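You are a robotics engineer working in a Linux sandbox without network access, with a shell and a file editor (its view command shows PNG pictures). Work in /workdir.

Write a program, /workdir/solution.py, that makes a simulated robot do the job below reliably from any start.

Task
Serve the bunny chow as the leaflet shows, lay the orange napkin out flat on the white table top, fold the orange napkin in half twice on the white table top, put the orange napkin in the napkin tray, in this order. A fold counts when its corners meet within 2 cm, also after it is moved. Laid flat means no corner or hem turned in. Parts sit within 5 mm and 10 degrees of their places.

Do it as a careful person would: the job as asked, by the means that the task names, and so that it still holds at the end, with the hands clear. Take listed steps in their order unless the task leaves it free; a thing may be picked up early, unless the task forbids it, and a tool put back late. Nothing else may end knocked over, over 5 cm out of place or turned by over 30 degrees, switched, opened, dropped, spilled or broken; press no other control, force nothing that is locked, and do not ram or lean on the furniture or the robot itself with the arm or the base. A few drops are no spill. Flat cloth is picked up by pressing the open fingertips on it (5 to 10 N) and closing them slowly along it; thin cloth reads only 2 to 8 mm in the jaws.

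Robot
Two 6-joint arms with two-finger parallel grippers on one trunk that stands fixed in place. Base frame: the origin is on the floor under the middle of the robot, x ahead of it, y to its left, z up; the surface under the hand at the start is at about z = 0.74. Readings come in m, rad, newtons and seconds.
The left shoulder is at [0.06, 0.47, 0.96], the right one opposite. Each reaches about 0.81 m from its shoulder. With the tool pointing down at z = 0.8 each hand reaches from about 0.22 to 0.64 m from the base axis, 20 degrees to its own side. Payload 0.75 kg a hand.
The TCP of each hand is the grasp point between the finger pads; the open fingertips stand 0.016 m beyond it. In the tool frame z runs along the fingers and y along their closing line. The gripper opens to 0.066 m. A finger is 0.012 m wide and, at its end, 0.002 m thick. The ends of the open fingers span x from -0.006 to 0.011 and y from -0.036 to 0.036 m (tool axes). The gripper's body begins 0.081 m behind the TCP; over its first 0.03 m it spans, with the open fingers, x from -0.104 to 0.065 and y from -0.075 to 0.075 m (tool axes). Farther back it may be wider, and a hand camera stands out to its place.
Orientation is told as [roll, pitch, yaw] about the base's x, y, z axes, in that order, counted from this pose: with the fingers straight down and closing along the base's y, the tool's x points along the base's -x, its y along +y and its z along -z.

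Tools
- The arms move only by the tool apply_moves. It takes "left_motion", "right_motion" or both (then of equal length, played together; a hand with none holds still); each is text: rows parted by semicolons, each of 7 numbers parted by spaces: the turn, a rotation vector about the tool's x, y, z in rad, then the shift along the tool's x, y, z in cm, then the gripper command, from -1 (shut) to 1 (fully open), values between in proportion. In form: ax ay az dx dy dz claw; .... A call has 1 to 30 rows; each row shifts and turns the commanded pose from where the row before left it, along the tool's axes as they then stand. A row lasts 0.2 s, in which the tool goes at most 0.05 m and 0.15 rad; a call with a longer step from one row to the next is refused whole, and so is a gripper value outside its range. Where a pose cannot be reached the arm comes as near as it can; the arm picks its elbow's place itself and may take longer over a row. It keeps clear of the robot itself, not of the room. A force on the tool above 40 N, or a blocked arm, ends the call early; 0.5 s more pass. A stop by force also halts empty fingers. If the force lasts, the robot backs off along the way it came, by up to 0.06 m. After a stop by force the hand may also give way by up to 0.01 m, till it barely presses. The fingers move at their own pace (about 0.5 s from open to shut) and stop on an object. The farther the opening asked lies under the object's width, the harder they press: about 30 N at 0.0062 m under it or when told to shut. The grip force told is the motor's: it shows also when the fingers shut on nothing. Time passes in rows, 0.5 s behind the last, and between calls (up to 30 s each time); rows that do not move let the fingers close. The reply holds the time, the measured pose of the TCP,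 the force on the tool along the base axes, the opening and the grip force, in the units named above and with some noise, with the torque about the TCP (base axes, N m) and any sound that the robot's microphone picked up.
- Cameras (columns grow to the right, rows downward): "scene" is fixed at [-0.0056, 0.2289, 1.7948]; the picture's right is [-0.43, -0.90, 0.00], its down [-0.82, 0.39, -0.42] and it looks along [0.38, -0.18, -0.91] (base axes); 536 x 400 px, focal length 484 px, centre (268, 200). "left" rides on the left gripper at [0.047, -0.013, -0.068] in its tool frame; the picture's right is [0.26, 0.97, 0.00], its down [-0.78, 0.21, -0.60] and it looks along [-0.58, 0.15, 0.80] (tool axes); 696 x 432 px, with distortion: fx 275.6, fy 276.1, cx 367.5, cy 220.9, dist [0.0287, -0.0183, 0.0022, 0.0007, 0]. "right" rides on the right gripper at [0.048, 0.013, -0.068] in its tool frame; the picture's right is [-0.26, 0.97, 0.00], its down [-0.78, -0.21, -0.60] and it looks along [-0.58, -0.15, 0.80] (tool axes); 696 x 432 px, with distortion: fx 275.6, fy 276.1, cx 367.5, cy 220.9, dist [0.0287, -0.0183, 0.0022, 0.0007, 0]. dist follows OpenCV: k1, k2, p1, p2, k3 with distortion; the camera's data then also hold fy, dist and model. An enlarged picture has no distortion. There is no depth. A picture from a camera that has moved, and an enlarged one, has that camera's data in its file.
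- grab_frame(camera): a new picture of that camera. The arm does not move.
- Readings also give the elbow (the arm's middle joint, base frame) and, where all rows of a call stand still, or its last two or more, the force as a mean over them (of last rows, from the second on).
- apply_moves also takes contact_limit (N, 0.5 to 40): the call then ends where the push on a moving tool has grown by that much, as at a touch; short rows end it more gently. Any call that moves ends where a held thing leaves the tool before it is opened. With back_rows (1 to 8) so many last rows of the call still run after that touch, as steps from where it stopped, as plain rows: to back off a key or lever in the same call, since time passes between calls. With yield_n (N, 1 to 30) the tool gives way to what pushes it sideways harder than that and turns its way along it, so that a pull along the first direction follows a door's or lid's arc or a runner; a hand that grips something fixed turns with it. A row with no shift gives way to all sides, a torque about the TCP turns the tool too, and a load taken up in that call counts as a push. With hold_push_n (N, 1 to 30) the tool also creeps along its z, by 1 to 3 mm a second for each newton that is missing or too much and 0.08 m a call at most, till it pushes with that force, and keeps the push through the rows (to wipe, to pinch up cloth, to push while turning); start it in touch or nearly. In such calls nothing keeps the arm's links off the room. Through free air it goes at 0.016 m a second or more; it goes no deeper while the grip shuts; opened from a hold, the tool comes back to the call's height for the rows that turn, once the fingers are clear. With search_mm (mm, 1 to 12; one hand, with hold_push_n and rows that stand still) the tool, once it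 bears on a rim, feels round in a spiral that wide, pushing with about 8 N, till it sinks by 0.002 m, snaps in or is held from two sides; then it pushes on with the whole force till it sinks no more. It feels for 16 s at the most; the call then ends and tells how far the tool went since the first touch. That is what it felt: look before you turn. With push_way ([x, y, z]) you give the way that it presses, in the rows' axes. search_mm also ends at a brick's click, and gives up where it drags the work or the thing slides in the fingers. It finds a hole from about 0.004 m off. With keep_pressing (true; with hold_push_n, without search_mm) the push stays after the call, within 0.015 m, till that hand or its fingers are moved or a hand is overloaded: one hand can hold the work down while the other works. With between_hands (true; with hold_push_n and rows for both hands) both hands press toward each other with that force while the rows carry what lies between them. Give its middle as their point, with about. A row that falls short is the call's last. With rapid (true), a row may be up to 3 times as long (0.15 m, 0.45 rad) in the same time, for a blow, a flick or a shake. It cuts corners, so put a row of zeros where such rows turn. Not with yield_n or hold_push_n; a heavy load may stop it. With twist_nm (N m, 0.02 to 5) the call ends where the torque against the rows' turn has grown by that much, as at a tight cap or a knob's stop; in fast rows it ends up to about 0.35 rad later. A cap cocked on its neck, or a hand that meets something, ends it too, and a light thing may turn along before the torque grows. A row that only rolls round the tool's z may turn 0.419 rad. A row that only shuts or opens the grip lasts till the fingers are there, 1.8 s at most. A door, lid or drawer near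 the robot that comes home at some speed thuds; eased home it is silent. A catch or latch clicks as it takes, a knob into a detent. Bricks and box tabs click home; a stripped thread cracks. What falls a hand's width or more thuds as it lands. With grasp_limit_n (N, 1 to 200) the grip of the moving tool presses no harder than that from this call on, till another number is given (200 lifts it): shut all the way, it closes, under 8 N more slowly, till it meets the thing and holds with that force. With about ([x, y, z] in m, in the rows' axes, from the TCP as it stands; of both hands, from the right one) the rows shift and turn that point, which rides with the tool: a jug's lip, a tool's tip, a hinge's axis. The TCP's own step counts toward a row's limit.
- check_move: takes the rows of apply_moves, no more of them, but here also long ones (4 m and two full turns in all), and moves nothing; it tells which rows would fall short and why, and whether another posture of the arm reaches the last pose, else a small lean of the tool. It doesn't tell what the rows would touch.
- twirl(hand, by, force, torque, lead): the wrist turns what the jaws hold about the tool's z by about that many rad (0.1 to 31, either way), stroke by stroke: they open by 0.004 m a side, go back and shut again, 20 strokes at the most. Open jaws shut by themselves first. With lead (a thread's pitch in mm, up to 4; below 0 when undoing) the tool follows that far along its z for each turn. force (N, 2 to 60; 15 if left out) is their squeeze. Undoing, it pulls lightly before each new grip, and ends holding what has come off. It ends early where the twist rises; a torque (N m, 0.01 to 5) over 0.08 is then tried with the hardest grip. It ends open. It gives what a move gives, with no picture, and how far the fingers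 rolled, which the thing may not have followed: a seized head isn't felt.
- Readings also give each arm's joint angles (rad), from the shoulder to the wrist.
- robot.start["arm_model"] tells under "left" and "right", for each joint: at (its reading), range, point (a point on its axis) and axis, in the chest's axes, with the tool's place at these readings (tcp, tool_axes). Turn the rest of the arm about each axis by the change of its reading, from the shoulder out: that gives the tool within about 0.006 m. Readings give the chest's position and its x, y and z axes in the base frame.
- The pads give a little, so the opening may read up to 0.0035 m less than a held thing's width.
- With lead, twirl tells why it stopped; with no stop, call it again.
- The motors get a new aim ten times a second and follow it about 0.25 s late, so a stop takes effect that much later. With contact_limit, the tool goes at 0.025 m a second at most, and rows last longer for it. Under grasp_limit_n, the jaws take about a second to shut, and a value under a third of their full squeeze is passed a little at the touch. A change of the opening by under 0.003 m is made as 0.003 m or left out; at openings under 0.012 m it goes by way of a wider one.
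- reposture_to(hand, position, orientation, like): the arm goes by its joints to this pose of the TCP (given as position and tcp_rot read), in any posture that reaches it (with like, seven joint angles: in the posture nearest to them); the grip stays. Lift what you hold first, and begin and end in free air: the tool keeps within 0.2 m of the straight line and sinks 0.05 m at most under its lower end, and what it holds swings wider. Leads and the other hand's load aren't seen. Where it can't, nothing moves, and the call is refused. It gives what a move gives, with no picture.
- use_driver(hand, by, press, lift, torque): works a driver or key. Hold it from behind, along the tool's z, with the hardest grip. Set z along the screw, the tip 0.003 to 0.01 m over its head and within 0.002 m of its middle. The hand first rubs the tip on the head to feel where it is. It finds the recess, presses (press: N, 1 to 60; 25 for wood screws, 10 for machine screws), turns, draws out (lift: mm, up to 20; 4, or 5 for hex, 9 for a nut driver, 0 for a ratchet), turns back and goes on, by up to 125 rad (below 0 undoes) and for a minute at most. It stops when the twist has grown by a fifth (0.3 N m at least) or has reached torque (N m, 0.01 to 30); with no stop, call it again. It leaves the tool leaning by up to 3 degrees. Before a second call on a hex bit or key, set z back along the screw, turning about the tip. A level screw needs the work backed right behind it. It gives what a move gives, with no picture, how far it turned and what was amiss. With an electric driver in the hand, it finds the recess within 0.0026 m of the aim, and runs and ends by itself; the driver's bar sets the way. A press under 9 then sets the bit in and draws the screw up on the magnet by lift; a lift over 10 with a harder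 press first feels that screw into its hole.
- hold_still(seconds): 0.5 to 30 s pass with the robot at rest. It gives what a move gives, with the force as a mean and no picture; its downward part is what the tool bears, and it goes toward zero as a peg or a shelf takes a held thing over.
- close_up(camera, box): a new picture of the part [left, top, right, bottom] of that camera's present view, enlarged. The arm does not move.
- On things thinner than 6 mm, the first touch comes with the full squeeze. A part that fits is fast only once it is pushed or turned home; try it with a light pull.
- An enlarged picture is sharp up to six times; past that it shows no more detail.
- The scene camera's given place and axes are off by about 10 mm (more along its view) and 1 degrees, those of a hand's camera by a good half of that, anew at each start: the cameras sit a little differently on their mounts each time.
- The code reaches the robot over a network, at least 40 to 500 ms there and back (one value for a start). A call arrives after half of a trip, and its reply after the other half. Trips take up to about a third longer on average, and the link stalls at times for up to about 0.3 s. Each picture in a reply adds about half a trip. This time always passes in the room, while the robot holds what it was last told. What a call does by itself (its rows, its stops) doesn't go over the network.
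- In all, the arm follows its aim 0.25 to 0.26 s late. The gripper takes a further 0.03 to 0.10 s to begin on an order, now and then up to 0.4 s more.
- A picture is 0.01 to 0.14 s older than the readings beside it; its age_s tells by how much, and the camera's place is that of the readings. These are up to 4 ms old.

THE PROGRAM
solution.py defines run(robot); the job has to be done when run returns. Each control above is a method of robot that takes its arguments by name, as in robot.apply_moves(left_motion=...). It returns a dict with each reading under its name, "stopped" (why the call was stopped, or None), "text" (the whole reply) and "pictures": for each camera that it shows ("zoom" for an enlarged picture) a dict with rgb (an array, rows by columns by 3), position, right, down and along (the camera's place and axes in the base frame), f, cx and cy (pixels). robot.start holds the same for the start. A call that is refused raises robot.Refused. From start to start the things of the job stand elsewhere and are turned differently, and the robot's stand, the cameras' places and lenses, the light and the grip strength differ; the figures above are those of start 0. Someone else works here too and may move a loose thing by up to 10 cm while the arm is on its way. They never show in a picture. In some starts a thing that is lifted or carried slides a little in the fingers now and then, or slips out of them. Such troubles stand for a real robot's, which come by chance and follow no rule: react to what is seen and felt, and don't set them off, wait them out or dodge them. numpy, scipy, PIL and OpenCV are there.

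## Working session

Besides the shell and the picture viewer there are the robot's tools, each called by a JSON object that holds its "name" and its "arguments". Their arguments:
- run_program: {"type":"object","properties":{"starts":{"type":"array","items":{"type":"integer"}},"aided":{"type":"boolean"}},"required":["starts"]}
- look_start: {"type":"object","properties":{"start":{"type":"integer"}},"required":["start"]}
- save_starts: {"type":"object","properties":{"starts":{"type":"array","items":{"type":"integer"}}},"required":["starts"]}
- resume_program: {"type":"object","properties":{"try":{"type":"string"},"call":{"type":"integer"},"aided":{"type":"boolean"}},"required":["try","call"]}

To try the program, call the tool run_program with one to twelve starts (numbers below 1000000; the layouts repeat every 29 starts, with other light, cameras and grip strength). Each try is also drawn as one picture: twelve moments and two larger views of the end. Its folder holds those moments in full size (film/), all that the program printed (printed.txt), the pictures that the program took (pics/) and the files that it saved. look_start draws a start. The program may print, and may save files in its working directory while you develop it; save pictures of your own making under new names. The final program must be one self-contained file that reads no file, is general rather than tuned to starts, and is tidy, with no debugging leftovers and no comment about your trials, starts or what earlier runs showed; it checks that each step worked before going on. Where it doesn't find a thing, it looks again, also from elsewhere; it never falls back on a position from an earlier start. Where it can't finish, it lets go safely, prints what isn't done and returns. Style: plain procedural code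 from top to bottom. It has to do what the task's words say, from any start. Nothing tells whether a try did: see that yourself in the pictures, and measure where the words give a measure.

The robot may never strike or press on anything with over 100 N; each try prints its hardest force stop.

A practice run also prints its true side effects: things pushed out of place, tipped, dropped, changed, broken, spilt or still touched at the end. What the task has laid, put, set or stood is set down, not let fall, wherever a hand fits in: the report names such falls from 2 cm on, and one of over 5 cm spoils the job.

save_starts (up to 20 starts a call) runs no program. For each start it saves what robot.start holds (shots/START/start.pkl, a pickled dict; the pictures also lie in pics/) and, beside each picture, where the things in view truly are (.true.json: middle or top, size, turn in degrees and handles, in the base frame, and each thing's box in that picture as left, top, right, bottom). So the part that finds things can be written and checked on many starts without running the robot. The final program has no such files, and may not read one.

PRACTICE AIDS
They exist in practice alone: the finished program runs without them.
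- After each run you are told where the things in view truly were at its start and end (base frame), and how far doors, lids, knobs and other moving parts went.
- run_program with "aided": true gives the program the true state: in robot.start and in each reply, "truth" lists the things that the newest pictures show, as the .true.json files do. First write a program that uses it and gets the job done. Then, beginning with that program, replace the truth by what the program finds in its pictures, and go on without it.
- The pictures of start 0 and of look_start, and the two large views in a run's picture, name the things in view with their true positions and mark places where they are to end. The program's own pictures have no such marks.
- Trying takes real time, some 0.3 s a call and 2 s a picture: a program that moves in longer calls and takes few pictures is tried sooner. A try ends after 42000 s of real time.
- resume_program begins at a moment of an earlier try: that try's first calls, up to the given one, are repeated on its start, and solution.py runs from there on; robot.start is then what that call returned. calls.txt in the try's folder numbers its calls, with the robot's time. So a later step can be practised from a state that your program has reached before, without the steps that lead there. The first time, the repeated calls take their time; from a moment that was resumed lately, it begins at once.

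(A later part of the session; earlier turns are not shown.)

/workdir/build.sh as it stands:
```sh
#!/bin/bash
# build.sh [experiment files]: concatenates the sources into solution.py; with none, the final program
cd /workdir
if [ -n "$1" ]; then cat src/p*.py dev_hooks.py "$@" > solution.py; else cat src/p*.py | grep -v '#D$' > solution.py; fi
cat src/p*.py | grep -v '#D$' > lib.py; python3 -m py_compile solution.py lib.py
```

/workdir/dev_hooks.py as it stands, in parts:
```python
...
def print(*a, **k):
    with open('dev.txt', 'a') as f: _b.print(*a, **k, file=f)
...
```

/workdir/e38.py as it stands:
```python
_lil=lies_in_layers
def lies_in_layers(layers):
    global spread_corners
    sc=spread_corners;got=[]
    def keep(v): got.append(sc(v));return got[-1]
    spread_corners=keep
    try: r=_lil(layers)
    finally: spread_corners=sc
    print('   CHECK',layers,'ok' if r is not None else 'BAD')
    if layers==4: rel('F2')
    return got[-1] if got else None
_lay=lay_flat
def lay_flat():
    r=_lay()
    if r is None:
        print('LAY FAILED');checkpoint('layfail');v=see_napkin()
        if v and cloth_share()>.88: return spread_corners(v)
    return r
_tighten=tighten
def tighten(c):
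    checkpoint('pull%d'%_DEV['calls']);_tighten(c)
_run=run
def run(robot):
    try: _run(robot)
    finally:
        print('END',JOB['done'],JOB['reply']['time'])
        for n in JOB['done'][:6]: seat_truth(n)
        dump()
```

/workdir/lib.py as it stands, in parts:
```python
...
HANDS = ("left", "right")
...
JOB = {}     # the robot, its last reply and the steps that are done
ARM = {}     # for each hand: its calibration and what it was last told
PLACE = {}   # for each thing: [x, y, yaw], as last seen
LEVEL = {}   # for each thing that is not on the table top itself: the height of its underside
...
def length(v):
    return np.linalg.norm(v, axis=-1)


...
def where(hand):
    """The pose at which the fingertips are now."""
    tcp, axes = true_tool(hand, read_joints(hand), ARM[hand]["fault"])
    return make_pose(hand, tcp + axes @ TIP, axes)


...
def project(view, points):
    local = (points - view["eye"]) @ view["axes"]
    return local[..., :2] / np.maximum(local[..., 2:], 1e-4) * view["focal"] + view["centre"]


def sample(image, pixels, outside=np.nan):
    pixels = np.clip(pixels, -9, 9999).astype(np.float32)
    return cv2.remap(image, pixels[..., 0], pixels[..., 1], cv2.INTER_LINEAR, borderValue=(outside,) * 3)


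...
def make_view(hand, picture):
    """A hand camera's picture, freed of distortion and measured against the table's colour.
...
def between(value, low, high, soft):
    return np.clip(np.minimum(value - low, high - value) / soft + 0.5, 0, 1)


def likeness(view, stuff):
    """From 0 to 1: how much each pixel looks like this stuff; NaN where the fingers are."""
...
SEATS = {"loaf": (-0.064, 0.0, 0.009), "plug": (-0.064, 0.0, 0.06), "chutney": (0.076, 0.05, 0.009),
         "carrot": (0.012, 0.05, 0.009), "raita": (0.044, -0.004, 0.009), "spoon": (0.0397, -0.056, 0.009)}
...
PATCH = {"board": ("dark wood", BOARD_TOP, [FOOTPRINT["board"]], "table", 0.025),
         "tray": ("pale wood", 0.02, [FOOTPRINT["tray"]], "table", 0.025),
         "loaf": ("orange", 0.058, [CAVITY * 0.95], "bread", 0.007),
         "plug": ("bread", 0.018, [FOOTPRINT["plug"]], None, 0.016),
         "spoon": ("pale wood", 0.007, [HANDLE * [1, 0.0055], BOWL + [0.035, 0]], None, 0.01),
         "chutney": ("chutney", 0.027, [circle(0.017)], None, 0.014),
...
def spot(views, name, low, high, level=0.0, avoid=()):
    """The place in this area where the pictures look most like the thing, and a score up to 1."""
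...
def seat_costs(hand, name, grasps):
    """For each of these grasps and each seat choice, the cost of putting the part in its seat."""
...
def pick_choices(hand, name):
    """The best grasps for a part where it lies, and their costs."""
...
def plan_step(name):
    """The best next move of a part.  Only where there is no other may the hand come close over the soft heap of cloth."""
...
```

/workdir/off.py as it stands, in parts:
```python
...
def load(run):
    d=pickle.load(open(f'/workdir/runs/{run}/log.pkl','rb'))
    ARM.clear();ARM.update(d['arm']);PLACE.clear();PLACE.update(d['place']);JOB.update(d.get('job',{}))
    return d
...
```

```bash
cd /workdir && cat src/p2_sight.py
```

```text
# ---------------------------------------------------------------- pictures

def camera_axes(picture):
    u, _, v = np.linalg.svd(np.array([picture["right"], picture["down"], picture["along"]], float).T)
    return u @ v


def camera_at(hand, tcp, axes, fault):
    """Place and axes of a hand's camera when its tool is here."""
    offset, mounted = ARM[hand]["mount"]
    return tcp + axes @ (offset + fault[9:12]), axes @ spin(fault[12:15]) @ mounted


def project(view, points):
    local = (points - view["eye"]) @ view["axes"]
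    return local[..., :2] / np.maximum(local[..., 2:], 1e-4) * view["focal"] + view["centre"]


def sample(image, pixels, outside=np.nan):
    pixels = np.clip(pixels, -9, 9999).astype(np.float32)
    return cv2.remap(image, pixels[..., 0], pixels[..., 1], cv2.INTER_LINEAR, borderValue=(outside,) * 3)


def finger_points(opening, sign, back):
    """The four corners of a finger's cross-section, so far behind its end (tool frame)."""
    inner, outer = opening / 2 + 0.092 * back, opening / 2 + 0.0017 + 0.407 * back
    near, far, z = 0.0085 + 0.204 * back, -0.0014 - 0.352 * back, TIP[2] - back
    return np.array([[near, sign * outer, z], [near, sign * inner, z], [far, sign * inner, z], [far, sign * outer, z]])


def place_view(view):
    """Work out where a picture was taken from, and which part of it the fingers leave free."""
    hand, fault = view["hand"], ARM[view["hand"]]["fault"]
    tcp, axes = true_tool(hand, view["joints"], fault)
    view["eye"], view["axes"] = camera_at(hand, tcp, axes, fault)
    view["tool"] = (tcp + axes @ TIP, axes)
    free = view["inside"].copy()
    for sign in (-1, 1):
        wedge = np.vstack([finger_points(view["gap"], sign, back) for back in (0.0, 0.07)])
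        root = np.vstack([finger_points(view["gap"], sign, back) for back in (0.033, 0.07)])
        root = np.vstack([root, finger_points(view["gap"] + 0.03, sign, 0.047), finger_points(view["gap"] + 0.05, sign, 0.06)])
        for points in (wedge, root):
            outline = cv2.convexHull(np.clip(project(view, tcp + points @ axes.T), -3000, 3000).astype(np.int32))
            cv2.fillConvexPoly(free, outline, 0)
    view["free"] = cv2.erode(free, np.ones((7, 7), np.uint8)) > 0
    return view


def table_colour(rgb, cast):
    """The colour of the white table in this picture; cast is its hue, if that is known."""
    pixels = cv2.blur(rgb, (5, 5))[::4, ::4].reshape(-1, 3) + 1.0
    if cast is not None:
        grey = np.ptp(np.log(pixels / cast), axis=1) < 0.07
        grey &= pixels[:, 1] > 0.5 * cast[1]
        if grey.mean() < 0.1:
            return cast
        pixels = pixels[grey]
    colour = np.median(pixels[pixels[:, 2] >= np.percentile(pixels[:, 2], 75)], 0)
    return colour if cast is None else cast / cast[1] * colour[1]


def make_view(hand, picture):
    """A hand camera's picture, freed of distortion and measured against the table's colour.
    'tone' holds brightness, redness and yellowness as differences, 'hue' as log ratios."""
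    focal = np.array([picture["f"], picture.get("fy", picture["f"])], float)
    centre = np.array([picture["cx"], picture["cy"]], float)
    matrix = np.array([[focal[0], 0, centre[0]], [0, focal[1], centre[1]], [0, 0, 1]])
    dist = np.array(picture.get("dist", np.zeros(5)), float)
    rgb = cv2.undistort(picture["rgb"], matrix, dist)
    inside = (cv2.undistort(np.full(rgb.shape[:2], 255, np.uint8), matrix, dist) == 255).astype(np.uint8)
    white = table_colour(rgb, ARM[hand]["white"])
    level = (cv2.GaussianBlur(rgb.astype(np.float32), (0, 0), 0.7) / white).astype(np.float32)
    mix = np.array([[0, 1, 0], [1, -1, 0], [0, 1, -1]], np.float32)
    offset, mounted = ARM[hand]["mount"]
    axes = camera_axes(picture) @ mounted.T
    return place_view(dict(hand=hand, rgb=rgb, inside=inside, focal=focal, centre=centre, gap=gap(hand), white=white,
                           tone=cv2.transform(level, mix), hue=cv2.transform(np.log(level + 0.045), mix),
                           joints=inverse(hand, picture["position"] - axes @ offset, axes)))


def look(hand):
    """A picture taken once the hand has come to rest."""
    tcp, axes = read_tool(hand, JOB["reply"])
    last = tcp + axes @ ARM[hand]["mount"][0]
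    for _ in range(4):
        picture = JOB["robot"].grab_frame(camera=hand)["pictures"][hand]
        moved, last = length(last - picture["position"]), np.array(picture["position"])
        if moved < 0.0007:
            break
    return make_view(hand, picture)


def shown(view, points):
    """The share of these points that lie in the free part of the picture."""
    return float(sample(view["free"].astype(np.float32), project(view, points)[None], 0.0).mean())


def between(value, low, high, soft):
    return np.clip(np.minimum(value - low, high - value) / soft + 0.5, 0, 1)


def likeness(view, stuff):
    """From 0 to 1: how much each pixel looks like this stuff; NaN where the fingers are."""
    light, red, yellow = np.moveaxis(view["hue"], -1, 0)
    if stuff == "table":
        like = between(np.hypot(red, yellow), -1, 0.055, 0.04) * between(light, -0.9, 9, 0.3)
    elif stuff == "dark wood":
        like = between(red, 0.07, 0.36, 0.06) * between(yellow - red, -0.25, 0.03, 0.06) * between(light, -9, -0.35, 0.2)
    elif stuff == "pale wood":
        like = between(red, 0.09, 0.29, 0.05) * between(yellow - red, 0.07, 0.33, 0.06) * between(light, -1.1, 9, 0.2)
    elif stuff == "bread":
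        like = between(red, 0.012, 0.1, 0.025) * between(yellow, 0.075, 0.25, 0.04) * between(light, -0.7, 9, 0.2)
    elif stuff == "orange":
        like = between(red, 0.28, 9, 0.1) * between(yellow, 0.3, 9, 0.1) * between(light, -1.3, 9, 0.2)
    elif stuff == "cloth":
        near = cv2.dilate(((red > 0.33) & (yellow > 0.2) & (light > -1.9)).astype(np.uint8), np.ones((15, 15), np.uint8))
        like = near * between(red, 0.12, 9, 0.1) * between(yellow, 0.06, 9, 0.04)
    elif stuff == "cloth on wood":
        like = cv2.morphologyEx(between(red, 0.39, 9, 0.08), cv2.MORPH_CLOSE, np.ones((17, 17), np.uint8))
    elif stuff == "chutney":
        like = between(red, 0.15, 9, 0.1) * between(red - yellow, 0.1, 9, 0.1) * between(light, -9, -0.9, 0.3)
    else:
        like = between(red, -0.09, -0.008, 0.016) * between(yellow, 0.04, 0.2, 0.03) * between(light, -0.7, 9, 0.2)
    return np.where(view["free"], like, np.nan).astype(np.float32)


def grid(low, high, step):
    """Points of a level grid: rows run along x, columns along y."""
    return np.stack(np.meshgrid(*(np.arange(a, b, step) for a, b in zip(low, high)), indexing="ij"), -1)


def from_above(views, images, points):
    """The mean of what the pictures show at these points; NaN where none shows them."""
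    total = weight = 0.0
    for view, image in zip(views, images):
        seen = sample(image, project(view, points))
        steep = (unit(view["eye"] - points)[..., 2] ** 4) * ~np.isnan(seen) * ~behind_leaflet(view["eye"], points)
        total, weight = total + np.nan_to_num(seen) * steep, weight + steep
    return np.where(weight > 0.02, total / np.maximum(weight, 1e-9), np.nan).astype(np.float32)


# ---------------------------------------------------------------- the things' shapes

def rounded(half_x, half_y, radius, centre=(0.0, 0.0)):
    """A rectangle with round corners, anticlockwise; a circle where all three sizes agree."""
    angles = (np.arange(4)[:, None] + np.linspace(0, 1, 11)) * np.pi / 2
    corners = np.array([[1, 1], [-1, 1], [-1, -1], [1, -1]]) * [half_x - radius, half_y - radius]
    points = (corners[:, None] + radius * way(angles)).reshape(-1, 2) + centre
    return points[length(points - np.roll(points, 1, 0)) > 1e-6]


def circle(radius, centre=(0.0, 0.0)):
    return rounded(radius, radius, radius, centre)


def edge_points(loop, contrast, step):
    """Rows of [point, direction, contrast] along a closed anticlockwise loop in space.
    The contrast weighs how brightness, redness and yellowness differ inside from outside; NaN is any way."""
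    ends = np.vstack([loop, loop[:1]])
    run = np.r_[0, np.cumsum(length(np.diff(ends, axis=0)))]
    along = np.arange(step / 2, run[-1], step)
    piece = np.searchsorted(run, along) - 1
    direction = unit(ends[piece + 1] - ends[piece])
    points = ends[piece] + direction * (along - run[piece])[:, None]
    return np.c_[points, direction, np.tile(contrast, (len(along), 1))]


def as_seen(eye, points, z=0.0):
    """Where these points appear on the level z."""
    return eye[:2] + (points[:, :2] - eye[:2]) * ((eye[2] - z) / np.maximum(eye[2] - points[:, 2:3], 1e-3))


def silhouette(eye, *rings):
    """The outline of the convex body spanned by these (loop, height) rings."""
    points = np.vstack([at_height(loop, z) for loop, z in rings])
    return points[cv2.convexHull(as_seen(eye, points).astype(np.float32), returnPoints=False)[:, 0]]


def depth_in(loop, points):
    """How far these level points lie inside a loop; below 0 outside."""
    loop = (np.asarray(loop)[:, :2] * 1000).astype(np.float32)
    return np.array([cv2.pointPolygonTest(loop, (1000.0 * x, 1000.0 * y), True) for x, y in points]) / 1000


BOARD_TOP = 0.016
SPOON_SLOT = np.array([(-0.0177, -0.063), (0.0515, -0.063), (0.0515, -0.0726), (0.097, -0.0726),
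                       (0.097, -0.0394), (0.0515, -0.0394), (0.0515, -0.049), (-0.0177, -0.049)])
# The leaflet's steps in their order: each part's place on the board and the height of its underside.
SEATS = {"loaf": (-0.064, 0.0, 0.009), "plug": (-0.064, 0.0, 0.06), "chutney": (0.076, 0.05, 0.009),
         "carrot": (0.012, 0.05, 0.009), "raita": (0.044, -0.004, 0.009), "spoon": (0.0397, -0.056, 0.009)}
DISHES = ("chutney", "carrot", "raita")
# Half length, half width, corner radius and height.
SIZE = {"board": (0.112, 0.083, 0.01, BOARD_TOP), "tray": (0.1025, 0.1025, 0.012, 0.028),
        "loaf": (0.029, 0.038, 0.004, 0.06), "plug": (0.02, 0.028, 0.005, 0.024),
        "spoon": (0.0555, 0.015, 0.012, 0.012), "heap": (0.07, 0.07, 0.07, 0.06),
        **{dish: (0.0222, 0.0222, 0.0222, 0.032) for dish in DISHES}}
FOOTPRINT = {name: rounded(*size[:3]) for name, size in SIZE.items()}
PERIOD = {"board": np.pi, "tray": np.pi / 2, "loaf": np.pi, "plug": np.pi, "spoon": 2 * np.pi}
CAVITY = rounded(0.022, 0.03, 0.0001)
HANDLE = np.array([(-0.0555, -1.0), (-0.02, -1.0), (0.018, -0.8), (0.018, 0.8), (-0.02, 1.0), (-0.0555, 1.0)])
BOWL = circle(1.0) * [0.0205, 0.015]
# Convex bodies, each as (loop, height) rings.
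BODIES = {"board": [[(FOOTPRINT["board"], 0.0), (FOOTPRINT["board"], BOARD_TOP)]],
          "tray": [[(FOOTPRINT["tray"] * 0.976, 0.001), (FOOTPRINT["tray"], 0.026)]],
          "loaf": [[(FOOTPRINT["loaf"], 0.0), (FOOTPRINT["loaf"], 0.06)]],
          "plug": [[(rounded(0.02 - inset, 0.028 - inset, 0.005 - inset), z)
                    for inset, z in ((0.002, 0.001), (0.0, 0.005), (0.0, 0.019), (0.002, 0.023))]],
          "spoon": [[(HANDLE * [1, 0.0058 * np.sin(a)], 0.006 - 0.0058 * np.cos(a)) for a in np.arange(1, 6) * np.pi / 6],
                    [(BOWL * 0.75 + [0.035, 0], 0.001), (BOWL + [0.035, 0], 0.009)]],
          **{dish: [[(circle(0.019), 0.0), (FOOTPRINT[dish], 0.031)]] for dish in DISHES}}
ANY_WAY = (np.nan,) * 3
FILLING = {"chutney": (-2.5, 3, 0), "carrot": (-1, 5, 0), "raita": (2, -4, 6)}


def edges_of(name, eye, bread=ANY_WAY):
    """The edges of a thing that show from this eye, in the thing's frame (origin under its middle)."""
    outlines = [silhouette(eye, *rings) for rings in BODIES[name]]
    if name == "board":
        hollows = [rounded(0.0302, 0.0392, 0.0001, SEATS["loaf"][:2]), SPOON_SLOT] + [circle(0.0202, SEATS[d][:2]) for d in DISHES]
        return np.vstack([edge_points(outlines[0], (-4, 0, 0), 0.004)]
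                         + [edge_points(at_height(loop, BOARD_TOP), (-10, 0, 0), 0.004) for loop in hollows])
    if name == "tray":
        return edge_points(outlines[0], (0, 0, 7), 0.005)
    if name == "loaf":
        return np.vstack([edge_points(outlines[0], bread, 0.003), edge_points(at_height(CAVITY, 0.06), (-3, 2, 0), 0.002)])
    if name == "plug":
        return edge_points(outlines[0], bread, 0.002)
    if name == "spoon":
        rows = [edge_points(loop, (0, 2, 6), 0.002) for loop in outlines]
        return np.vstack([mine[depth_in(as_seen(eye, theirs), as_seen(eye, mine)) < -0.001] for mine, theirs in zip(rows, outlines[::-1])])
    mouth = at_height(circle(0.0194), 0.0315)
    filling = edge_points(at_height(circle(0.0184), 0.023), FILLING[name], 0.002)
    rim = at_height(circle(0.0225), 0.0315) if name == "carrot" else at_height(circle(0.021), 0.0325)
    return np.vstack([filling[depth_in(as_seen(eye, mouth), as_seen(eye, filling)) > 0.001],
                      edge_points(mouth, (-5, 0, 0), 0.002), edge_points(rim, (4, 0, 0), 0.002)])


# ---------------------------------------------------------------- fitting shapes to pictures

def find_edges(view, tone, points, directions, contrasts, reach):
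    """Search across each expected edge.  Gives the pixel found, the edge's normal and its strength."""
    pixels = project(view, points)
    along = unit(project(view, points + 0.001 * directions) - pixels)
    normal = np.c_[-along[:, 1], along[:, 0]]
    steps = np.arange(-reach - 1.5, reach + 1.6, 0.5)
    probes = pixels[:, None] + normal[:, None] * steps[:, None]
    profile = sum(sample(tone, probes + side * along[:, None]) for side in (-1.2, 0.0, 1.2)) / 3
    drop, steps = profile[:, :-4] - profile[:, 4:], steps[2:-2]
    drop = np.where(np.isnan(contrasts[:, :1]), length(drop * [3, 5, 7]), (drop * contrasts[:, None]).sum(-1))
    visible = ~np.isnan(drop[:, len(steps) // 2])
    drop = np.nan_to_num(drop)
    peak = (drop[:, 1:-1] >= drop[:, :-2]) & (drop[:, 1:-1] >= drop[:, 2:])
    best = (peak * np.sqrt(np.clip(drop[:, 1:-1], 0, 2)) * (1 - 0.5 * (steps[1:-1] / reach) ** 2)).argmax(1) + 1
    before, top, after = (drop[np.arange(len(best)), best + k] for k in (-1, 0, 1))
    offset = steps[best] + np.clip(0.25 * (before - after) / np.minimum(before - 2 * top + after, -1e-6), -0.5, 0.5)
    strength = np.where((top > 0.25) & (top >= before) & (top >= after), np.minimum(top, 1.0), 0.0)
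    return pixels + normal * offset[:, None], normal, strength * visible, visible


def fit_shape(view, shape, origin, axes, spread, reaches=(8, 4, 2, 2), free=None):
    """Shift and turn a shape (a function of the eye, giving edge rows) onto a picture.
    The spread says how far it may go along and about its own axes.  Gives its origin and axes,
    the share of its visible edges that were met, their number, and the fit's information."""
    tone = np.where((view["free"] if free is None else free)[..., None], view["tone"], np.nan).astype(np.float32)
    prior, moved = np.diag(1 / np.square(spread)), np.zeros(6)
    for reach in reaches:
        edges = shape(axes.T @ (view["eye"] - origin))
        found, normal, strength, visible = find_edges(view, tone, origin + edges[:, :3] @ axes.T,
                                                    edges[:, 3:6] @ axes.T, edges[:, 6:], reach)
        for _ in range(4):
            points = origin + edges[:, :3] @ axes.T
            local = (points - view["eye"]) @ view["axes"]
            depth = np.maximum(local[:, 2:], 0.01)
            pull = normal * view["focal"] / depth
            pull = np.c_[pull, -(pull * local[:, :2] / depth).sum(1)] @ view["axes"].T @ axes
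            jacobian = np.c_[pull, np.cross(edges[:, :3], pull)]
            miss = ((found - project(view, points)) * normal).sum(1) * visible
            scale = max(0.5, reach / 4)
            weight = strength / (1 + (miss / scale) ** 2) / scale ** 2 / 4
            information = jacobian.T @ (jacobian * weight[:, None])
            step = np.linalg.solve(information + prior, jacobian.T @ (weight * miss) - prior @ moved)
            origin, axes, moved = origin + axes @ step[:3], axes @ spin(step[3:]), moved + step
    met = int(((strength > 0) & (np.abs(miss) < 1.0)).sum())
    return dict(origin=origin, axes=axes, share=met / max(visible.sum(), 1), met=met, information=information)


def fit_thing(view, name, origin, axes, spread, **options):
    bread = (0, 0, 10) if origin[2] < TABLE + 0.005 else (8, 0, 0) if origin[2] > TABLE + 0.04 else ANY_WAY
    return fit_shape(view, lambda eye: edges_of(name, eye, bread), origin, axes, spread, **options)


def lying_at(place):
    return at_height(place, TABLE), turn(2, place[2])


def laid(loop, place):
    """A loop, given in a thing's frame, on the table's plan."""
    return place[:2] + np.asarray(loop) @ turn(2, place[2])[:2, :2].T


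def outline(name):
    return at_height(laid(FOOTPRINT[name], PLACE[name]), TABLE)


def place_of(fit):
    return np.r_[fit["origin"][:2], heading(fit["axes"][:, 0])]


# For each thing, its patch of colour: stuff, height, loops, the stuff around it (or any other) and that margin's width.
PATCH = {"board": ("dark wood", BOARD_TOP, [FOOTPRINT["board"]], "table", 0.025),
         "tray": ("pale wood", 0.02, [FOOTPRINT["tray"]], "table", 0.025),
         "loaf": ("orange", 0.058, [CAVITY * 0.95], "bread", 0.007),
         "plug": ("bread", 0.018, [FOOTPRINT["plug"]], None, 0.016),
         "spoon": ("pale wood", 0.007, [HANDLE * [1, 0.0055], BOWL + [0.035, 0]], None, 0.01),
         "chutney": ("chutney", 0.027, [circle(0.017)], None, 0.014),
         "carrot": ("orange", 0.027, [circle(0.017)], None, 0.014),
         "raita": ("raita", 0.027, [circle(0.017)], None, 0.014)}


def spot(views, name, low, high, level=0.0, avoid=()):
    """The place in this area where the pictures look most like the thing, and a score up to 1."""
    stuff, z, loops, around, width = PATCH[name]
    step = 0.004 if name in ("board", "tray") else 0.002
    half = int((length(FOOTPRINT[name]).max() + width) / step) + 1
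    points = at_height(grid(np.asarray(low) - half * step, np.asarray(high) + half * step, step), TABLE + level + z)
    inner = from_above(views, [likeness(view, stuff) for view in views], points)
    outer = from_above(views, [likeness(view, around) for view in views], points) if around else 1 - inner
    inner, outer = np.nan_to_num(inner, nan=0.3), np.nan_to_num(outer, nan=0.5)
    middles = points[half:-half, half:-half]
    allowed = np.all([distance_to(thing, middles)[0] > 0.008 for thing in avoid], axis=0)
    best = (np.r_[np.add(low, high) / 2, 0.0], 0.0)
    for yaw in np.arange(0, PERIOD.get(name, 0.1), 0.1):
        mask = np.zeros((2 * half + 1,) * 2, np.uint8)
        for loop in loops:
            cv2.fillConvexPoly(mask, np.round((laid(loop, np.r_[0, 0, yaw])[:, ::-1] / step + half) * 16).astype(np.int32), 1, shift=4)
        away = cv2.distanceTransform(1 - mask, cv2.DIST_L2, 3) * step
        score = allowed * 1.0
        for image, kernel in ((inner, mask), (outer, (away > step) & (away < width))):
            score = score * cv2.matchTemplate(image, (kernel / kernel.sum()).astype(np.float32), cv2.TM_CCORR)
        if score.max() > best[1]:
            best = (np.r_[middles[np.unravel_index(score.argmax(), score.shape)][:2], yaw], float(score.max()))
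    return best


def without(view, bodies):
    """The free part of a picture, less these (name, origin, axes) bodies."""
    free = view["free"].astype(np.uint8)
    for name, origin, axes in bodies:
        for rings in BODIES[name]:
            points = origin + np.vstack([at_height(loop, z) for loop, z in rings]) @ axes.T
            outline = cv2.convexHull(np.clip(project(view, points), -3000, 3000).astype(np.int32))
            cv2.fillConvexPoly(free, outline, 0)
            cv2.polylines(free, [outline], True, 0, 9)
    return free > 0


def body_of(name):
    origin, axes = lying_at(PLACE[name])
    return name, origin + [0, 0, LEVEL.get(name, 0.0)], axes


def measure(view, name, reach, held=(), tilt=0.008):
    """Find a thing within this reach of its last place and fit its edges.  Gives the fit, if it is sound."""
    places, level = [PLACE[name]], LEVEL.get(name, 0.0)
    if reach:
        others = [thing for thing in PLACE if thing in PATCH and thing != name and name != "board" and not (level and thing in ("board", "loaf"))]
        guess, score = spot([view], name, PLACE[name][:2] - reach, PLACE[name][:2] + reach, level, others)
        guess[2] = PLACE[name][2] + wrap(guess[2] - PLACE[name][2], PERIOD.get(name, 1e-9))
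        places += [guess] * (score > 0.2)
    on_top = [body_of(part) for part in on_board() if name == "board" or (name, part) == ("loaf", "plug")]
    free = without(view, [*held, *on_top])
    spread = [0.01, 0.01, 0.002 + tilt / 30, tilt, tilt, 0.1 if name in PERIOD else 0.001]
    fit = max((fit_thing(view, name, at_height(place, TABLE + level), turn(2, place[2]), spread, reaches=(14, 8, 4, 2, 2), free=free)
               for place in places), key=lambda fit: fit["met"])
    if fit["share"] < 0.5 or fit["met"] * fit["share"] < (30 if name in ("board", "tray") else 18):
        return None
    settle(name, place_of(fit))
    return fit


def on_board():
    return [part for part in LEVEL if LEVEL[part] > 0]


def settle(name, place):
    """Note a thing's place; the parts on the board go with the board."""
    place = np.r_[place[:2], PLACE[name][2] + wrap(place[2] - PLACE[name][2])]
    if name == "board":
        for part in on_board():
            PLACE[part] = np.r_[laid(own_frame(PLACE[name], PLACE[part]), place), PLACE[part][2] + place[2] - PLACE[name][2]]
    PLACE[name] = place


def own_frame(place, points):
    return (points[..., :2] - place[:2]) @ turn(2, place[2])[:2, :2]


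def distance_to(name, points):
    """How far these points lie beside a thing, and how far above it."""
    half_x, half_y, radius, height = SIZE[name]
    beyond = np.abs(own_frame(PLACE[name], points)) - [half_x - radius, half_y - radius]
    beside = length(np.maximum(beyond, 0)) + np.minimum(beyond.max(-1), 0) - radius
    return beside, points[..., 2] - TABLE - LEVEL.get(name, 0.0) - height


# The leaflet leans back from its lower edge, whose middle and direction are its place.
LEAFLET_HALF, LEAFLET_HEIGHT, LEAFLET_SLOPE = 0.21, 0.265, 0.45


def before_leaflet(points):
    return LEAFLET_SLOPE * (points[..., 2] - TABLE) - own_frame(PLACE["leaflet"], points)[..., 0]


def behind_leaflet(eye, points):
    if "leaflet" not in PLACE:
        return np.zeros(points.shape[:-1], bool)
    ahead, beyond = before_leaflet(eye), np.minimum(before_leaflet(points), 0)
    crossing = eye + (points - eye) * (ahead / (ahead - beyond + 1e-9))[..., None]
    return (beyond < 0) & (np.abs(own_frame(PLACE["leaflet"], crossing)[..., 1]) < LEAFLET_HALF + 0.015)


def find_leaflet(views):
    """Its lower edge shows as the nearest thin dark line of its length on the table."""
    step, best = 0.0015, (0.0, None)
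    points = at_height(grid((0.42, -0.7), (0.85, 0.6), step), TABLE + 0.002)
    valleys = []
    for view in views:
        light = cv2.GaussianBlur(sample(np.where(view["free"], view["hue"][..., 0], np.nan), project(view, points)), (5, 3), 0)
        beside = np.minimum(light[:-6], light[6:])
        valleys.append((beside - light[3:-3]) * (beside > -0.6))
    valleys, points = np.array(valleys), points[3:-3]
    seen = (~np.isnan(valleys)).sum(0)
    line_like = np.nan_to_num(np.clip(valleys / 0.08, -0.3, 1)).sum(0) / np.maximum(seen, 1)
    line_like = ndimage.maximum_filter1d(line_like, 3, axis=0).astype(np.float32)
    span = int(2 * LEAFLET_HALF / step)
    for yaw in np.arange(-0.3, 0.3, 0.008):
        shear = np.array([[1, 0, 0], [-np.tan(yaw), 1, np.tan(yaw) * points.shape[1] / 2]])
        straight = cv2.warpAffine(line_like, shear, line_like.shape[::-1], flags=cv2.WARP_INVERSE_MAP | cv2.INTER_LINEAR)
        score = cv2.blur(straight, (span, 1), borderType=cv2.BORDER_CONSTANT)
        score = score - 0.5 * (cv2.blur(straight, (span + 80, 1), borderType=cv2.BORDER_CONSTANT) * (span + 80) - score * span) / 80
        row, column = np.unravel_index(score.argmax(), score.shape)
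        if score.max() > best[0]:
            x, y = points[row, column, :2]
            best = (float(score.max()), np.array([x - np.tan(yaw) * (column - points.shape[1] / 2) * step - 0.003, y, yaw]))
    return best[1], best[0]
```

```bash
cd /workdir && cat > t44.py <<'EOF'
import pickle,sys
exec(open('lib.py').read())
np.set_printoptions(precision=3,suppress=True,linewidth=160)
d=pickle.load(open('runs/126_start36/log.pkl','rb'))
ARM.update(d['arm']);PLACE.update(d['place']);JOB.update(d['job']);LEVEL.update(d['log'][-1]['level']);JOB['reply']=d['log'][-1]['reply']
for k,v in PLACE.items():print(k,v)
print(JOB['edge'],len(d['log']),[l['tag'] for l in d['log']])
for k,t in d['log'][-1]['truth'].items(): print(k,t.get('centre'),t.get('yaw'))
if 'plug' in PLACE:
  for h in HANDS:
    g,c=pick_choices(h,'plug');print(h,c[:5],seat_costs(h,'plug',g).min(1)[:10])
  print(plan_step('plug'))
EOF
python3 t44.py; tail -5 runs/126_start36/calls.txt | cut -c1-200
```

```text
board [ 0.308 -0.075  4.758]
tray [0.335 0.562 0.341]
leaflet [ 0.611 -0.018 -0.004]
loaf [ 0.303 -0.013  4.759]
heap [0.408 0.291 0.   ]
chutney [ 0.536 -0.018  0.   ]
carrot [ 0.25  -0.242  0.   ]
raita [ 0.338 -0.256  0.   ]
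spoon [0.516 0.076 3.4  ]
0.18100000000000008 36 [None, None, None, None, None, None, None, None, None, None, None, None, None, None, None, None, None, None, None, None, 'loaf', 'loaf', 'loaf', 'loaf', 'plug', 'plug', 'plug', 'plug', 'plug', 'plug', 'plug', 'plug', 'plug', 'plug', 'plug', 'plug']
serving board [0.312, -0.079, 0.748] -88.0
curry-filled loaf [0.308, -0.016, 0.779] -88.0
bread plug [0.468, -0.171, 0.752] 114.0
sambal spoon [0.52, 0.07, 0.746] -166.0
carrot sambal dish [0.25, -0.242, 0.756] 104.0
chutney dish [0.539, -0.024, 0.756] 35.0
raita dish [0.341, -0.259, 0.756] -174.0
orange napkin [0.385, 0.293, 0.76] None
white table top None -90.0
tray None -71.0
napkin tray [0.343, 0.558, 0.754] -71.0
leaflet [0.715, -0.024, 0.873] -91.0
100 131.0 s apply_moves
101 131.1 s grab_frame
102 131.2 s grab_frame
103 136.4 s apply_moves
104 139.6 s apply_moves
```

View /workdir/runs/126_start36/film.png

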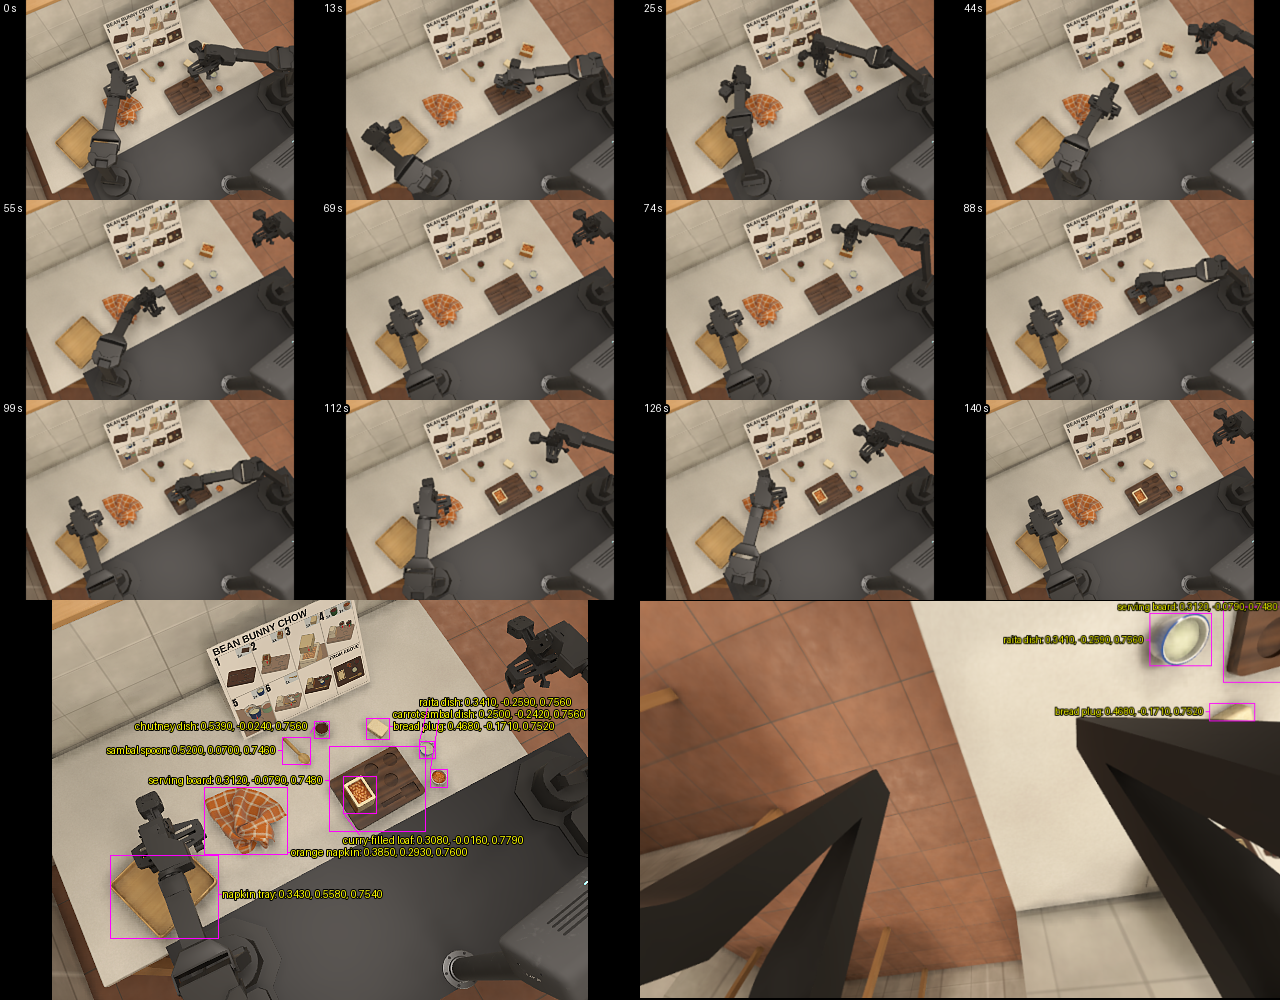

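```bash
cd /workdir && cat t40.py | head -30; cat > t44.py <<'EOF'
import pickle,sys
exec(open('lib.py').read())
np.set_printoptions(precision=3,suppress=True,linewidth=160)
d=pickle.load(open('runs/126_start36/log.pkl','rb'))
PLACE.update(d['place']);JOB.update(d['job'])
def V_(i):
    l=d['log'][i];ARM.update(d['arm']);JOB['reply']=l['reply'];return make_view(l['hand'],l['picture'])
for r in (range(6),range(24,30),range(30,36)):
    vs=[V_(i) for i in r]
    print(spot(vs,'plug',(0.15,-.75),(.75,.4),avoid=[t for t in PLACE if t in PATCH]),spot(vs,'plug',(0.45,-.19),(.49,-.15)))
    for v in vs:
        p=np.array([[[.466,-.169,.764],[.42,-.2,.74]]]);u=project(v,p);print(v['hand'],u[0,0].round(),sample(v['hue'],u)[0].round(3).tolist(),v['white'].round(),sample(v['rgb'],u)[0,0])
ims=[]
for i in (1,3,5,27):
    v=V_(i);ims.append(np.hstack([v['rgb'][...,::-1],np.dstack([(np.nan_to_num(likeness(v,'bread'))*255).astype(np.uint8)]*3)]))
cv2.imwrite('v/a.png',cv2.resize(np.vstack(ims[:3]),None,fx=.7,fy=.7))
EOF
python3 t44.py
```

```text
import pickle,sys,cv2,numpy as np,glob
from lib import *
import lib
for r in sorted(glob.glob('runs/12[16]_start*')):
    try:
        d=pickle.load(open(r+'/log.pkl','rb'))
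        ck=[l for l in open(r+'/dev.txt') if l.startswith('checkpoint flat')][0];c=int(ck.split()[3])
    except Exception as e: print(r,'-');continue
    es=[e for e in d['log'] if e['call']<=c]
    k=len(es)-1
    while es[k]['call']-es[k-1]['call']<6 and es[k-1]['hand']=='left': k-=1
    vs=[]
    for e in es[k:]:
        ARM.update(e['arm']);PLACE.clear();PLACE.update(e['place']);JOB['reply']=e['reply'];vs.append(make_view(e['hand'],e['picture']))
    C=np.array([t for k,t in e['truth'].items() if 'orange' in k][0]['own_corners'])
    m=C[:,:2].mean(0);JOB['cloth']=find_cloth(vs,m-.3,m+.3,.002)
    Q=spread_corners(vs)
    print(r,len(vs),[int(length(C[:,:2]-q[:2]).argmin()) for q in Q],np.round(stripe_offsets(vs),4))
(array([ 0.474, -0.324,  0.6  ]), 0.3310030110143316) (array([ 0.456, -0.176,  0.9  ]), 0.20472504220296628)
left [ 37. 266.] [[-1.5080000162124634, 0.029999999329447746, 0.024000000208616257], [-1.3519999980926514, 0.05000000074505806, 0.04399999976158142]] [235. 221. 198.] [44 41 34]
right [449. 241.] [[0.11500000208616257, -0.020999999716877937, 0.10100000351667404], [0.03500000014901161, -0.006000000052154064, -0.004999999888241291]] [242. 211. 179.] [255 228 175]
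left [ 58. 173.] [[0.07100000232458115, -0.028999999165534973, 0.1379999965429306], [-0.020999999716877937, 0.0020000000949949026, 0.007000000216066837]] [254. 239. 214.] [254 245 190]
right [397. 154.] [[0.1289999932050705, -0.1120000034570694, 0.10400000214576721], [0.04500000178813934, -0.02800000086426735, -0.004000000189989805]] [262. 229. 195.] [255 252 192]
left [-64.  78.] [[nan, nan, nan], [nan, nan, nan]] [239. 225. 201.] [0 0 0]
right [472.  37.] [[0.0820000022649765, -0.014999999664723873, 0.10599999874830246], [nan, nan, nan]] [247. 216. 184.] [253 225 171]
(array([0.748, 0.174, 1.7  ]), 0.29694345306987024) (array([ 0.454, -0.178,  0.9  ]), 0.218698832810178)
left [ 21. 241.] [[-1.5700000524520874, 0.05999999865889549, 0.035999998450279236], [nan, nan, nan]] [239. 225. 201.] [43 38 33]
right [480. 232.] [[0.11599999666213989, -0.01600000075995922, 0.10100000351667404], [0.05299999937415123, -0.008999999612569809, -0.009999999776482582]] [240. 210. 179.] [255 227 174]
left [ 43. 148.] [[0.09799999743700027, -0.019999999552965164, 0.13600000739097595], [0.028999999165534973, 0.0020000000949949026, 0.004000000189989805]] [244. 229. 205.] [251 242 187]
right [434. 141.] [[0.09600000083446503, -0.08799999952316284, 0.10599999874830246], [0.04500000178813934, -0.03799999877810478, -0.008999999612569809]] [263. 230. 196.] [254 242 185]
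left [-97.  30.] [[nan, nan, nan], [nan, nan, nan]] [239. 225. 201.] [0 0 0]
right [529.  25.] [[0.0820000022649765, -0.04800000041723251, 0.10400000214576721], [nan, nan, nan]] [255. 223. 190.] [252 232 177]
(array([ 0.462, -0.168,  2.   ]), 0.24879016943857302) (array([ 0.462, -0.168,  2.   ]), 0.24879022894309344)
left [ 62. 241.] [[-1.5540000200271606, 0.04800000041723251, 0.03099999949336052], [-1.5509999990463257, 0.03400000184774399, 0.028999999165534973]] [228. 214. 192.] [41 36 30]
right [436. 232.] [[0.12800000607967377, -0.08799999952316284, 0.10700000077486038], [0.07900000363588333, -0.03799999877810478, -0.010999999940395355]] [255. 223. 190.] [255 244 185]
left [ 94. 146.] [[0.04800000041723251, 0.029999999329447746, 0.1550000011920929], [0.00800000037997961, -0.0020000000949949026, 0.007000000216066837]] [234. 220. 197.] [241 221 167]
right [381. 142.] [[0.057999998331069946, -0.041999999433755875, 0.12399999797344208], [0.012000000104308128, 0.0020000000949949026, -0.009999999776482582]] [262. 229. 195.] [255 232 173]
left [-40.  35.] [[nan, nan, nan], [nan, nan, nan]] [224. 211. 189.] [0 0 0]
right [463.  26.] [[0.08900000154972076, -0.05299999937415123, 0.10199999809265137], [nan, nan, nan]] [256. 224. 190.] [254 235 180]
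```

View /workdir/v/a.png

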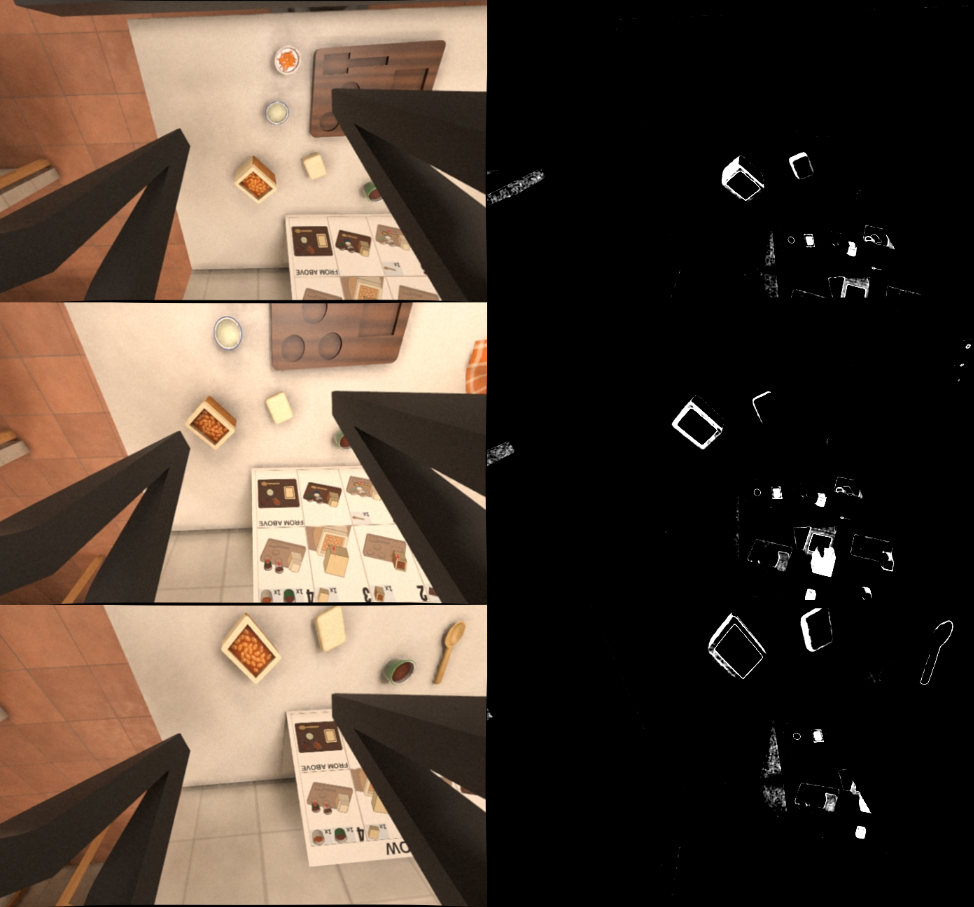

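```bash
cd /workdir && python3 - <<'EOF'
s=open('src/p2_sight.py').read()
s=s.replace('''        like = between(red, 0.012, 0.1, 0.025) * between(yellow, 0.075, 0.25, 0.04) * between(light, -0.7, 9, 0.2)
''','''        glaring = view["rgb"][..., 0] > 246
        like = between(red, np.where(glaring, -9, 0.012), 0.1, 0.025) * between(yellow, 0.075, 0.25, 0.04) * between(light, -0.7, 9, 0.2)
''')
open('src/p2_sight.py','w').write(s)
EOF
./build.sh ex.py e38.py; cat > t45.py <<'EOF'
import pickle,sys,glob
from lib import *
np.set_printoptions(precision=3,suppress=True,linewidth=160)
NM={'loaf':'curry','plug':'plug','spoon':'spoon','chutney':'chutney','carrot':'carrot','raita':'raita'}
for r in sorted(glob.glob('runs/12[16]_start*')+glob.glob('runs/111_start*')):
    try:d=pickle.load(open(r+'/log.pkl','rb'))
    except Exception: continue
    e=[l for l in d['log'] if l['tag']=='loaf'][0]
    PLACE.clear();PLACE.update({k:e['place'][k] for k in ('board','tray','leaflet') if k in e['place']});ARM.update(e['arm']);vs=[]
    for l in d['log'][:6]:
        JOB['reply']=l['reply'];vs.append(make_view(l['hand'],l['picture']))
    T=d['start'].get('truth');T={t['name']:t for t in T} if T else {};T.update(d['log'][19]['truth']);out=[]
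    for n in SEATS:
        p,s=spot(vs,n,(0.15,-.75),(.75,.4),avoid=[t for t in PLACE if t in PATCH]);PLACE[n]=p
        t=[t for k,t in T.items() if NM[n] in k and 'centre' in t][0]
        out.append('%s %.2f/%d'%(n[:3],s,length(p[:2]-t['centre'][:2])*1e3))
    print(r[5:],*out,'white',ARM['left']['white'].round(),ARM['right']['white'].round())
EOF
python3 t45.py
```

```text
111_start1 loa 0.75/3 plu 0.79/4 chu 0.68/4 car 0.84/4 rai 0.97/4 spo 0.85/4 white [181. 169. 148.] [214. 200. 179.]
111_start10 loa 0.63/4 plu 0.89/0 chu 0.86/2 car 0.88/1 rai 0.91/4 spo 0.87/1 white [148. 147. 136.] [187. 186. 172.]
111_start11 loa 0.67/8 plu 0.80/9 chu 0.84/7 car 0.78/4 rai 0.94/8 spo 0.83/4 white [232. 215. 192.] [210. 200. 181.]
111_start12 loa 0.59/2 plu 0.93/4 chu 0.80/4 car 0.76/3 rai 0.94/2 spo 0.88/4 white [168. 165. 159.] [184. 181. 171.]
111_start13 loa 0.81/4 plu 0.95/5 chu 0.83/3 car 0.75/5 rai 0.97/3 spo 0.85/9 white [181. 181. 167.] [200. 193. 174.]
111_start14 loa 0.82/3 plu 0.89/4 chu 0.67/5 car 0.80/3 rai 0.80/5 spo 0.88/5 white [183. 193. 188.] [206. 198. 181.]
111_start15 loa 0.76/10 plu 0.65/8 chu 0.84/9 car 0.83/6 rai 0.96/8 spo 0.81/9 white [197. 183. 163.] [224. 196. 168.]
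111_start16 loa 0.80/4 plu 0.93/2 chu 0.81/3 car 0.78/5 rai 0.97/2 spo 0.89/7 white [167. 163. 149.] [187. 182. 168.]
111_start17 loa 0.81/10 plu 0.93/9 chu 0.81/12 car 0.60/9 rai 0.95/11 spo 0.91/9 white [212. 200. 183.] [194. 173. 153.]
111_start2 loa 0.70/2 plu 0.87/0 chu 0.88/2 car 0.89/1 rai 0.92/3 spo 0.84/1 white [204. 195. 180.] [225. 213. 190.]
111_start3 loa 0.81/2 plu 0.88/2 chu 0.55/1 car 0.84/3 rai 0.93/3 spo 0.83/2 white [185. 171. 156.] [181. 175. 158.]
111_start7 loa 0.83/5 plu 0.92/5 chu 0.71/7 car 0.47/511 rai 0.98/4 spo 0.89/7 white [182. 182. 176.] [197. 189. 178.]
121_start18 loa 0.82/2 plu 0.96/2 chu 0.81/2 car 0.77/2 rai 0.89/0 spo 0.89/1 white [160. 160. 151.] [172. 174. 165.]
121_start19 loa 0.83/5 plu 0.86/3 chu 0.71/7 car 0.80/7 rai 0.95/4 spo 0.81/5 white [206. 197. 179.] [201. 200. 186.]
121_start20 loa 0.77/1 plu 0.93/0 chu 0.86/0 car 0.84/1 rai 0.98/1 spo 0.74/3 white [150. 145. 135.] [156. 150. 142.]
121_start21 loa 0.76/5 plu 0.94/3 chu 0.81/5 car 0.81/4 rai 0.86/5 spo 0.87/4 white [236. 224. 206.] [238. 223. 197.]
121_start22 loa 0.77/7 plu 0.95/7 chu 0.86/7 car 0.79/8 rai 0.95/8 spo 0.82/6 white [200. 200. 188.] [228. 224. 211.]
121_start23 loa 0.81/7 plu 0.90/9 chu 0.84/10 car 0.85/8 rai 0.89/10 spo 0.84/6 white [213. 186. 163.] [199. 182. 163.]
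121_start24 loa 0.75/7 plu 0.94/10 chu 0.84/8 car 0.82/7 rai 0.98/8 spo 0.86/7 white [180. 170. 148.] [170. 163. 149.]
121_start25 loa 0.84/4 plu 0.88/5 chu 0.85/4 car 0.80/4 rai 0.63/2 spo 0.76/4 white [264. 254. 228.] [227. 219. 202.]
121_start26 loa 0.77/1 plu 0.94/2 chu 0.75/4 car 0.81/2 rai 0.95/4 spo 0.82/2 white [196. 181. 162.] [212. 202. 182.]
121_start27 loa 0.80/3 plu 0.94/0 chu 0.81/2 car 0.82/2 rai 0.98/2 spo 0.87/2 white [171. 164. 143.] [227. 222. 199.]
121_start28 loa 0.78/3 plu 0.95/1 chu 0.79/3 car 0.83/0 rai 0.93/4 spo 0.85/0 white [186. 175. 159.] [174. 188. 185.]
121_start29 loa 0.76/6 plu 0.85/6 chu 0.84/7 car 0.77/7 rai 0.99/5 spo 0.85/6 white [194. 194. 176.] [203. 197. 175.]
126_start30 loa 0.74/3 plu 0.84/6 chu 0.70/4 car 0.84/4 rai 0.97/4 spo 0.84/4 white [205. 189. 166.] [213. 201. 178.]
126_start31 loa 0.72/2 plu 0.92/1 chu 0.86/3 car 0.85/1 rai 0.89/5 spo 0.86/1 white [170. 159. 137.] [202. 178. 152.]
126_start32 loa 0.84/1 plu 0.88/0 chu 0.61/1 car 0.87/3 rai 0.94/1 spo 0.86/1 white [184. 178. 157.] [145. 138. 119.]
126_start33 loa 0.81/1 plu 0.93/2 chu 0.84/0 car 0.79/0 rai 0.96/0 spo 0.83/2 white [162. 162. 156.] [203. 198. 190.]
126_start34 loa 0.82/5 plu 0.85/7 chu 0.77/6 car 0.71/6 rai 0.90/5 spo 0.80/6 white [205. 202. 195.] [218. 223. 216.]
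126_start35 loa 0.77/2 plu 0.95/1 chu 0.71/2 car 0.70/3 rai 0.87/3 spo 0.83/4 white [175. 167. 153.] [134. 136. 130.]
126_start36 loa 0.81/5 plu 0.90/5 chu 0.67/6 car 0.47/567 rai 0.87/4 spo 0.89/7 white [234. 220. 197.] [237. 207. 176.]
126_start37 loa 0.84/2 plu 0.95/1 chu 0.72/4 car 0.85/3 rai 0.99/2 spo 0.90/1 white [179. 172. 152.] [164. 157. 140.]
126_start38 loa 0.83/5 plu 0.95/5 chu 0.78/7 car 0.78/4 rai 0.90/5 spo 0.81/5 white [192. 183. 167.] [225. 205. 183.]
126_start39 loa 0.64/2 plu 0.87/0 chu 0.84/0 car 0.89/0 rai 0.93/2 spo 0.88/1 white [179. 175. 159.] [190. 176. 154.]
126_start40 loa 0.71/7 plu 0.91/9 chu 0.86/7 car 0.84/4 rai 0.95/8 spo 0.84/2 white [184. 182. 172.] [204. 193. 175.]
126_start41 loa 0.55/3 plu 0.93/4 chu 0.80/4 car 0.79/5 rai 0.94/2 spo 0.87/6 white [169. 164. 148.] [197. 178. 157.]
```

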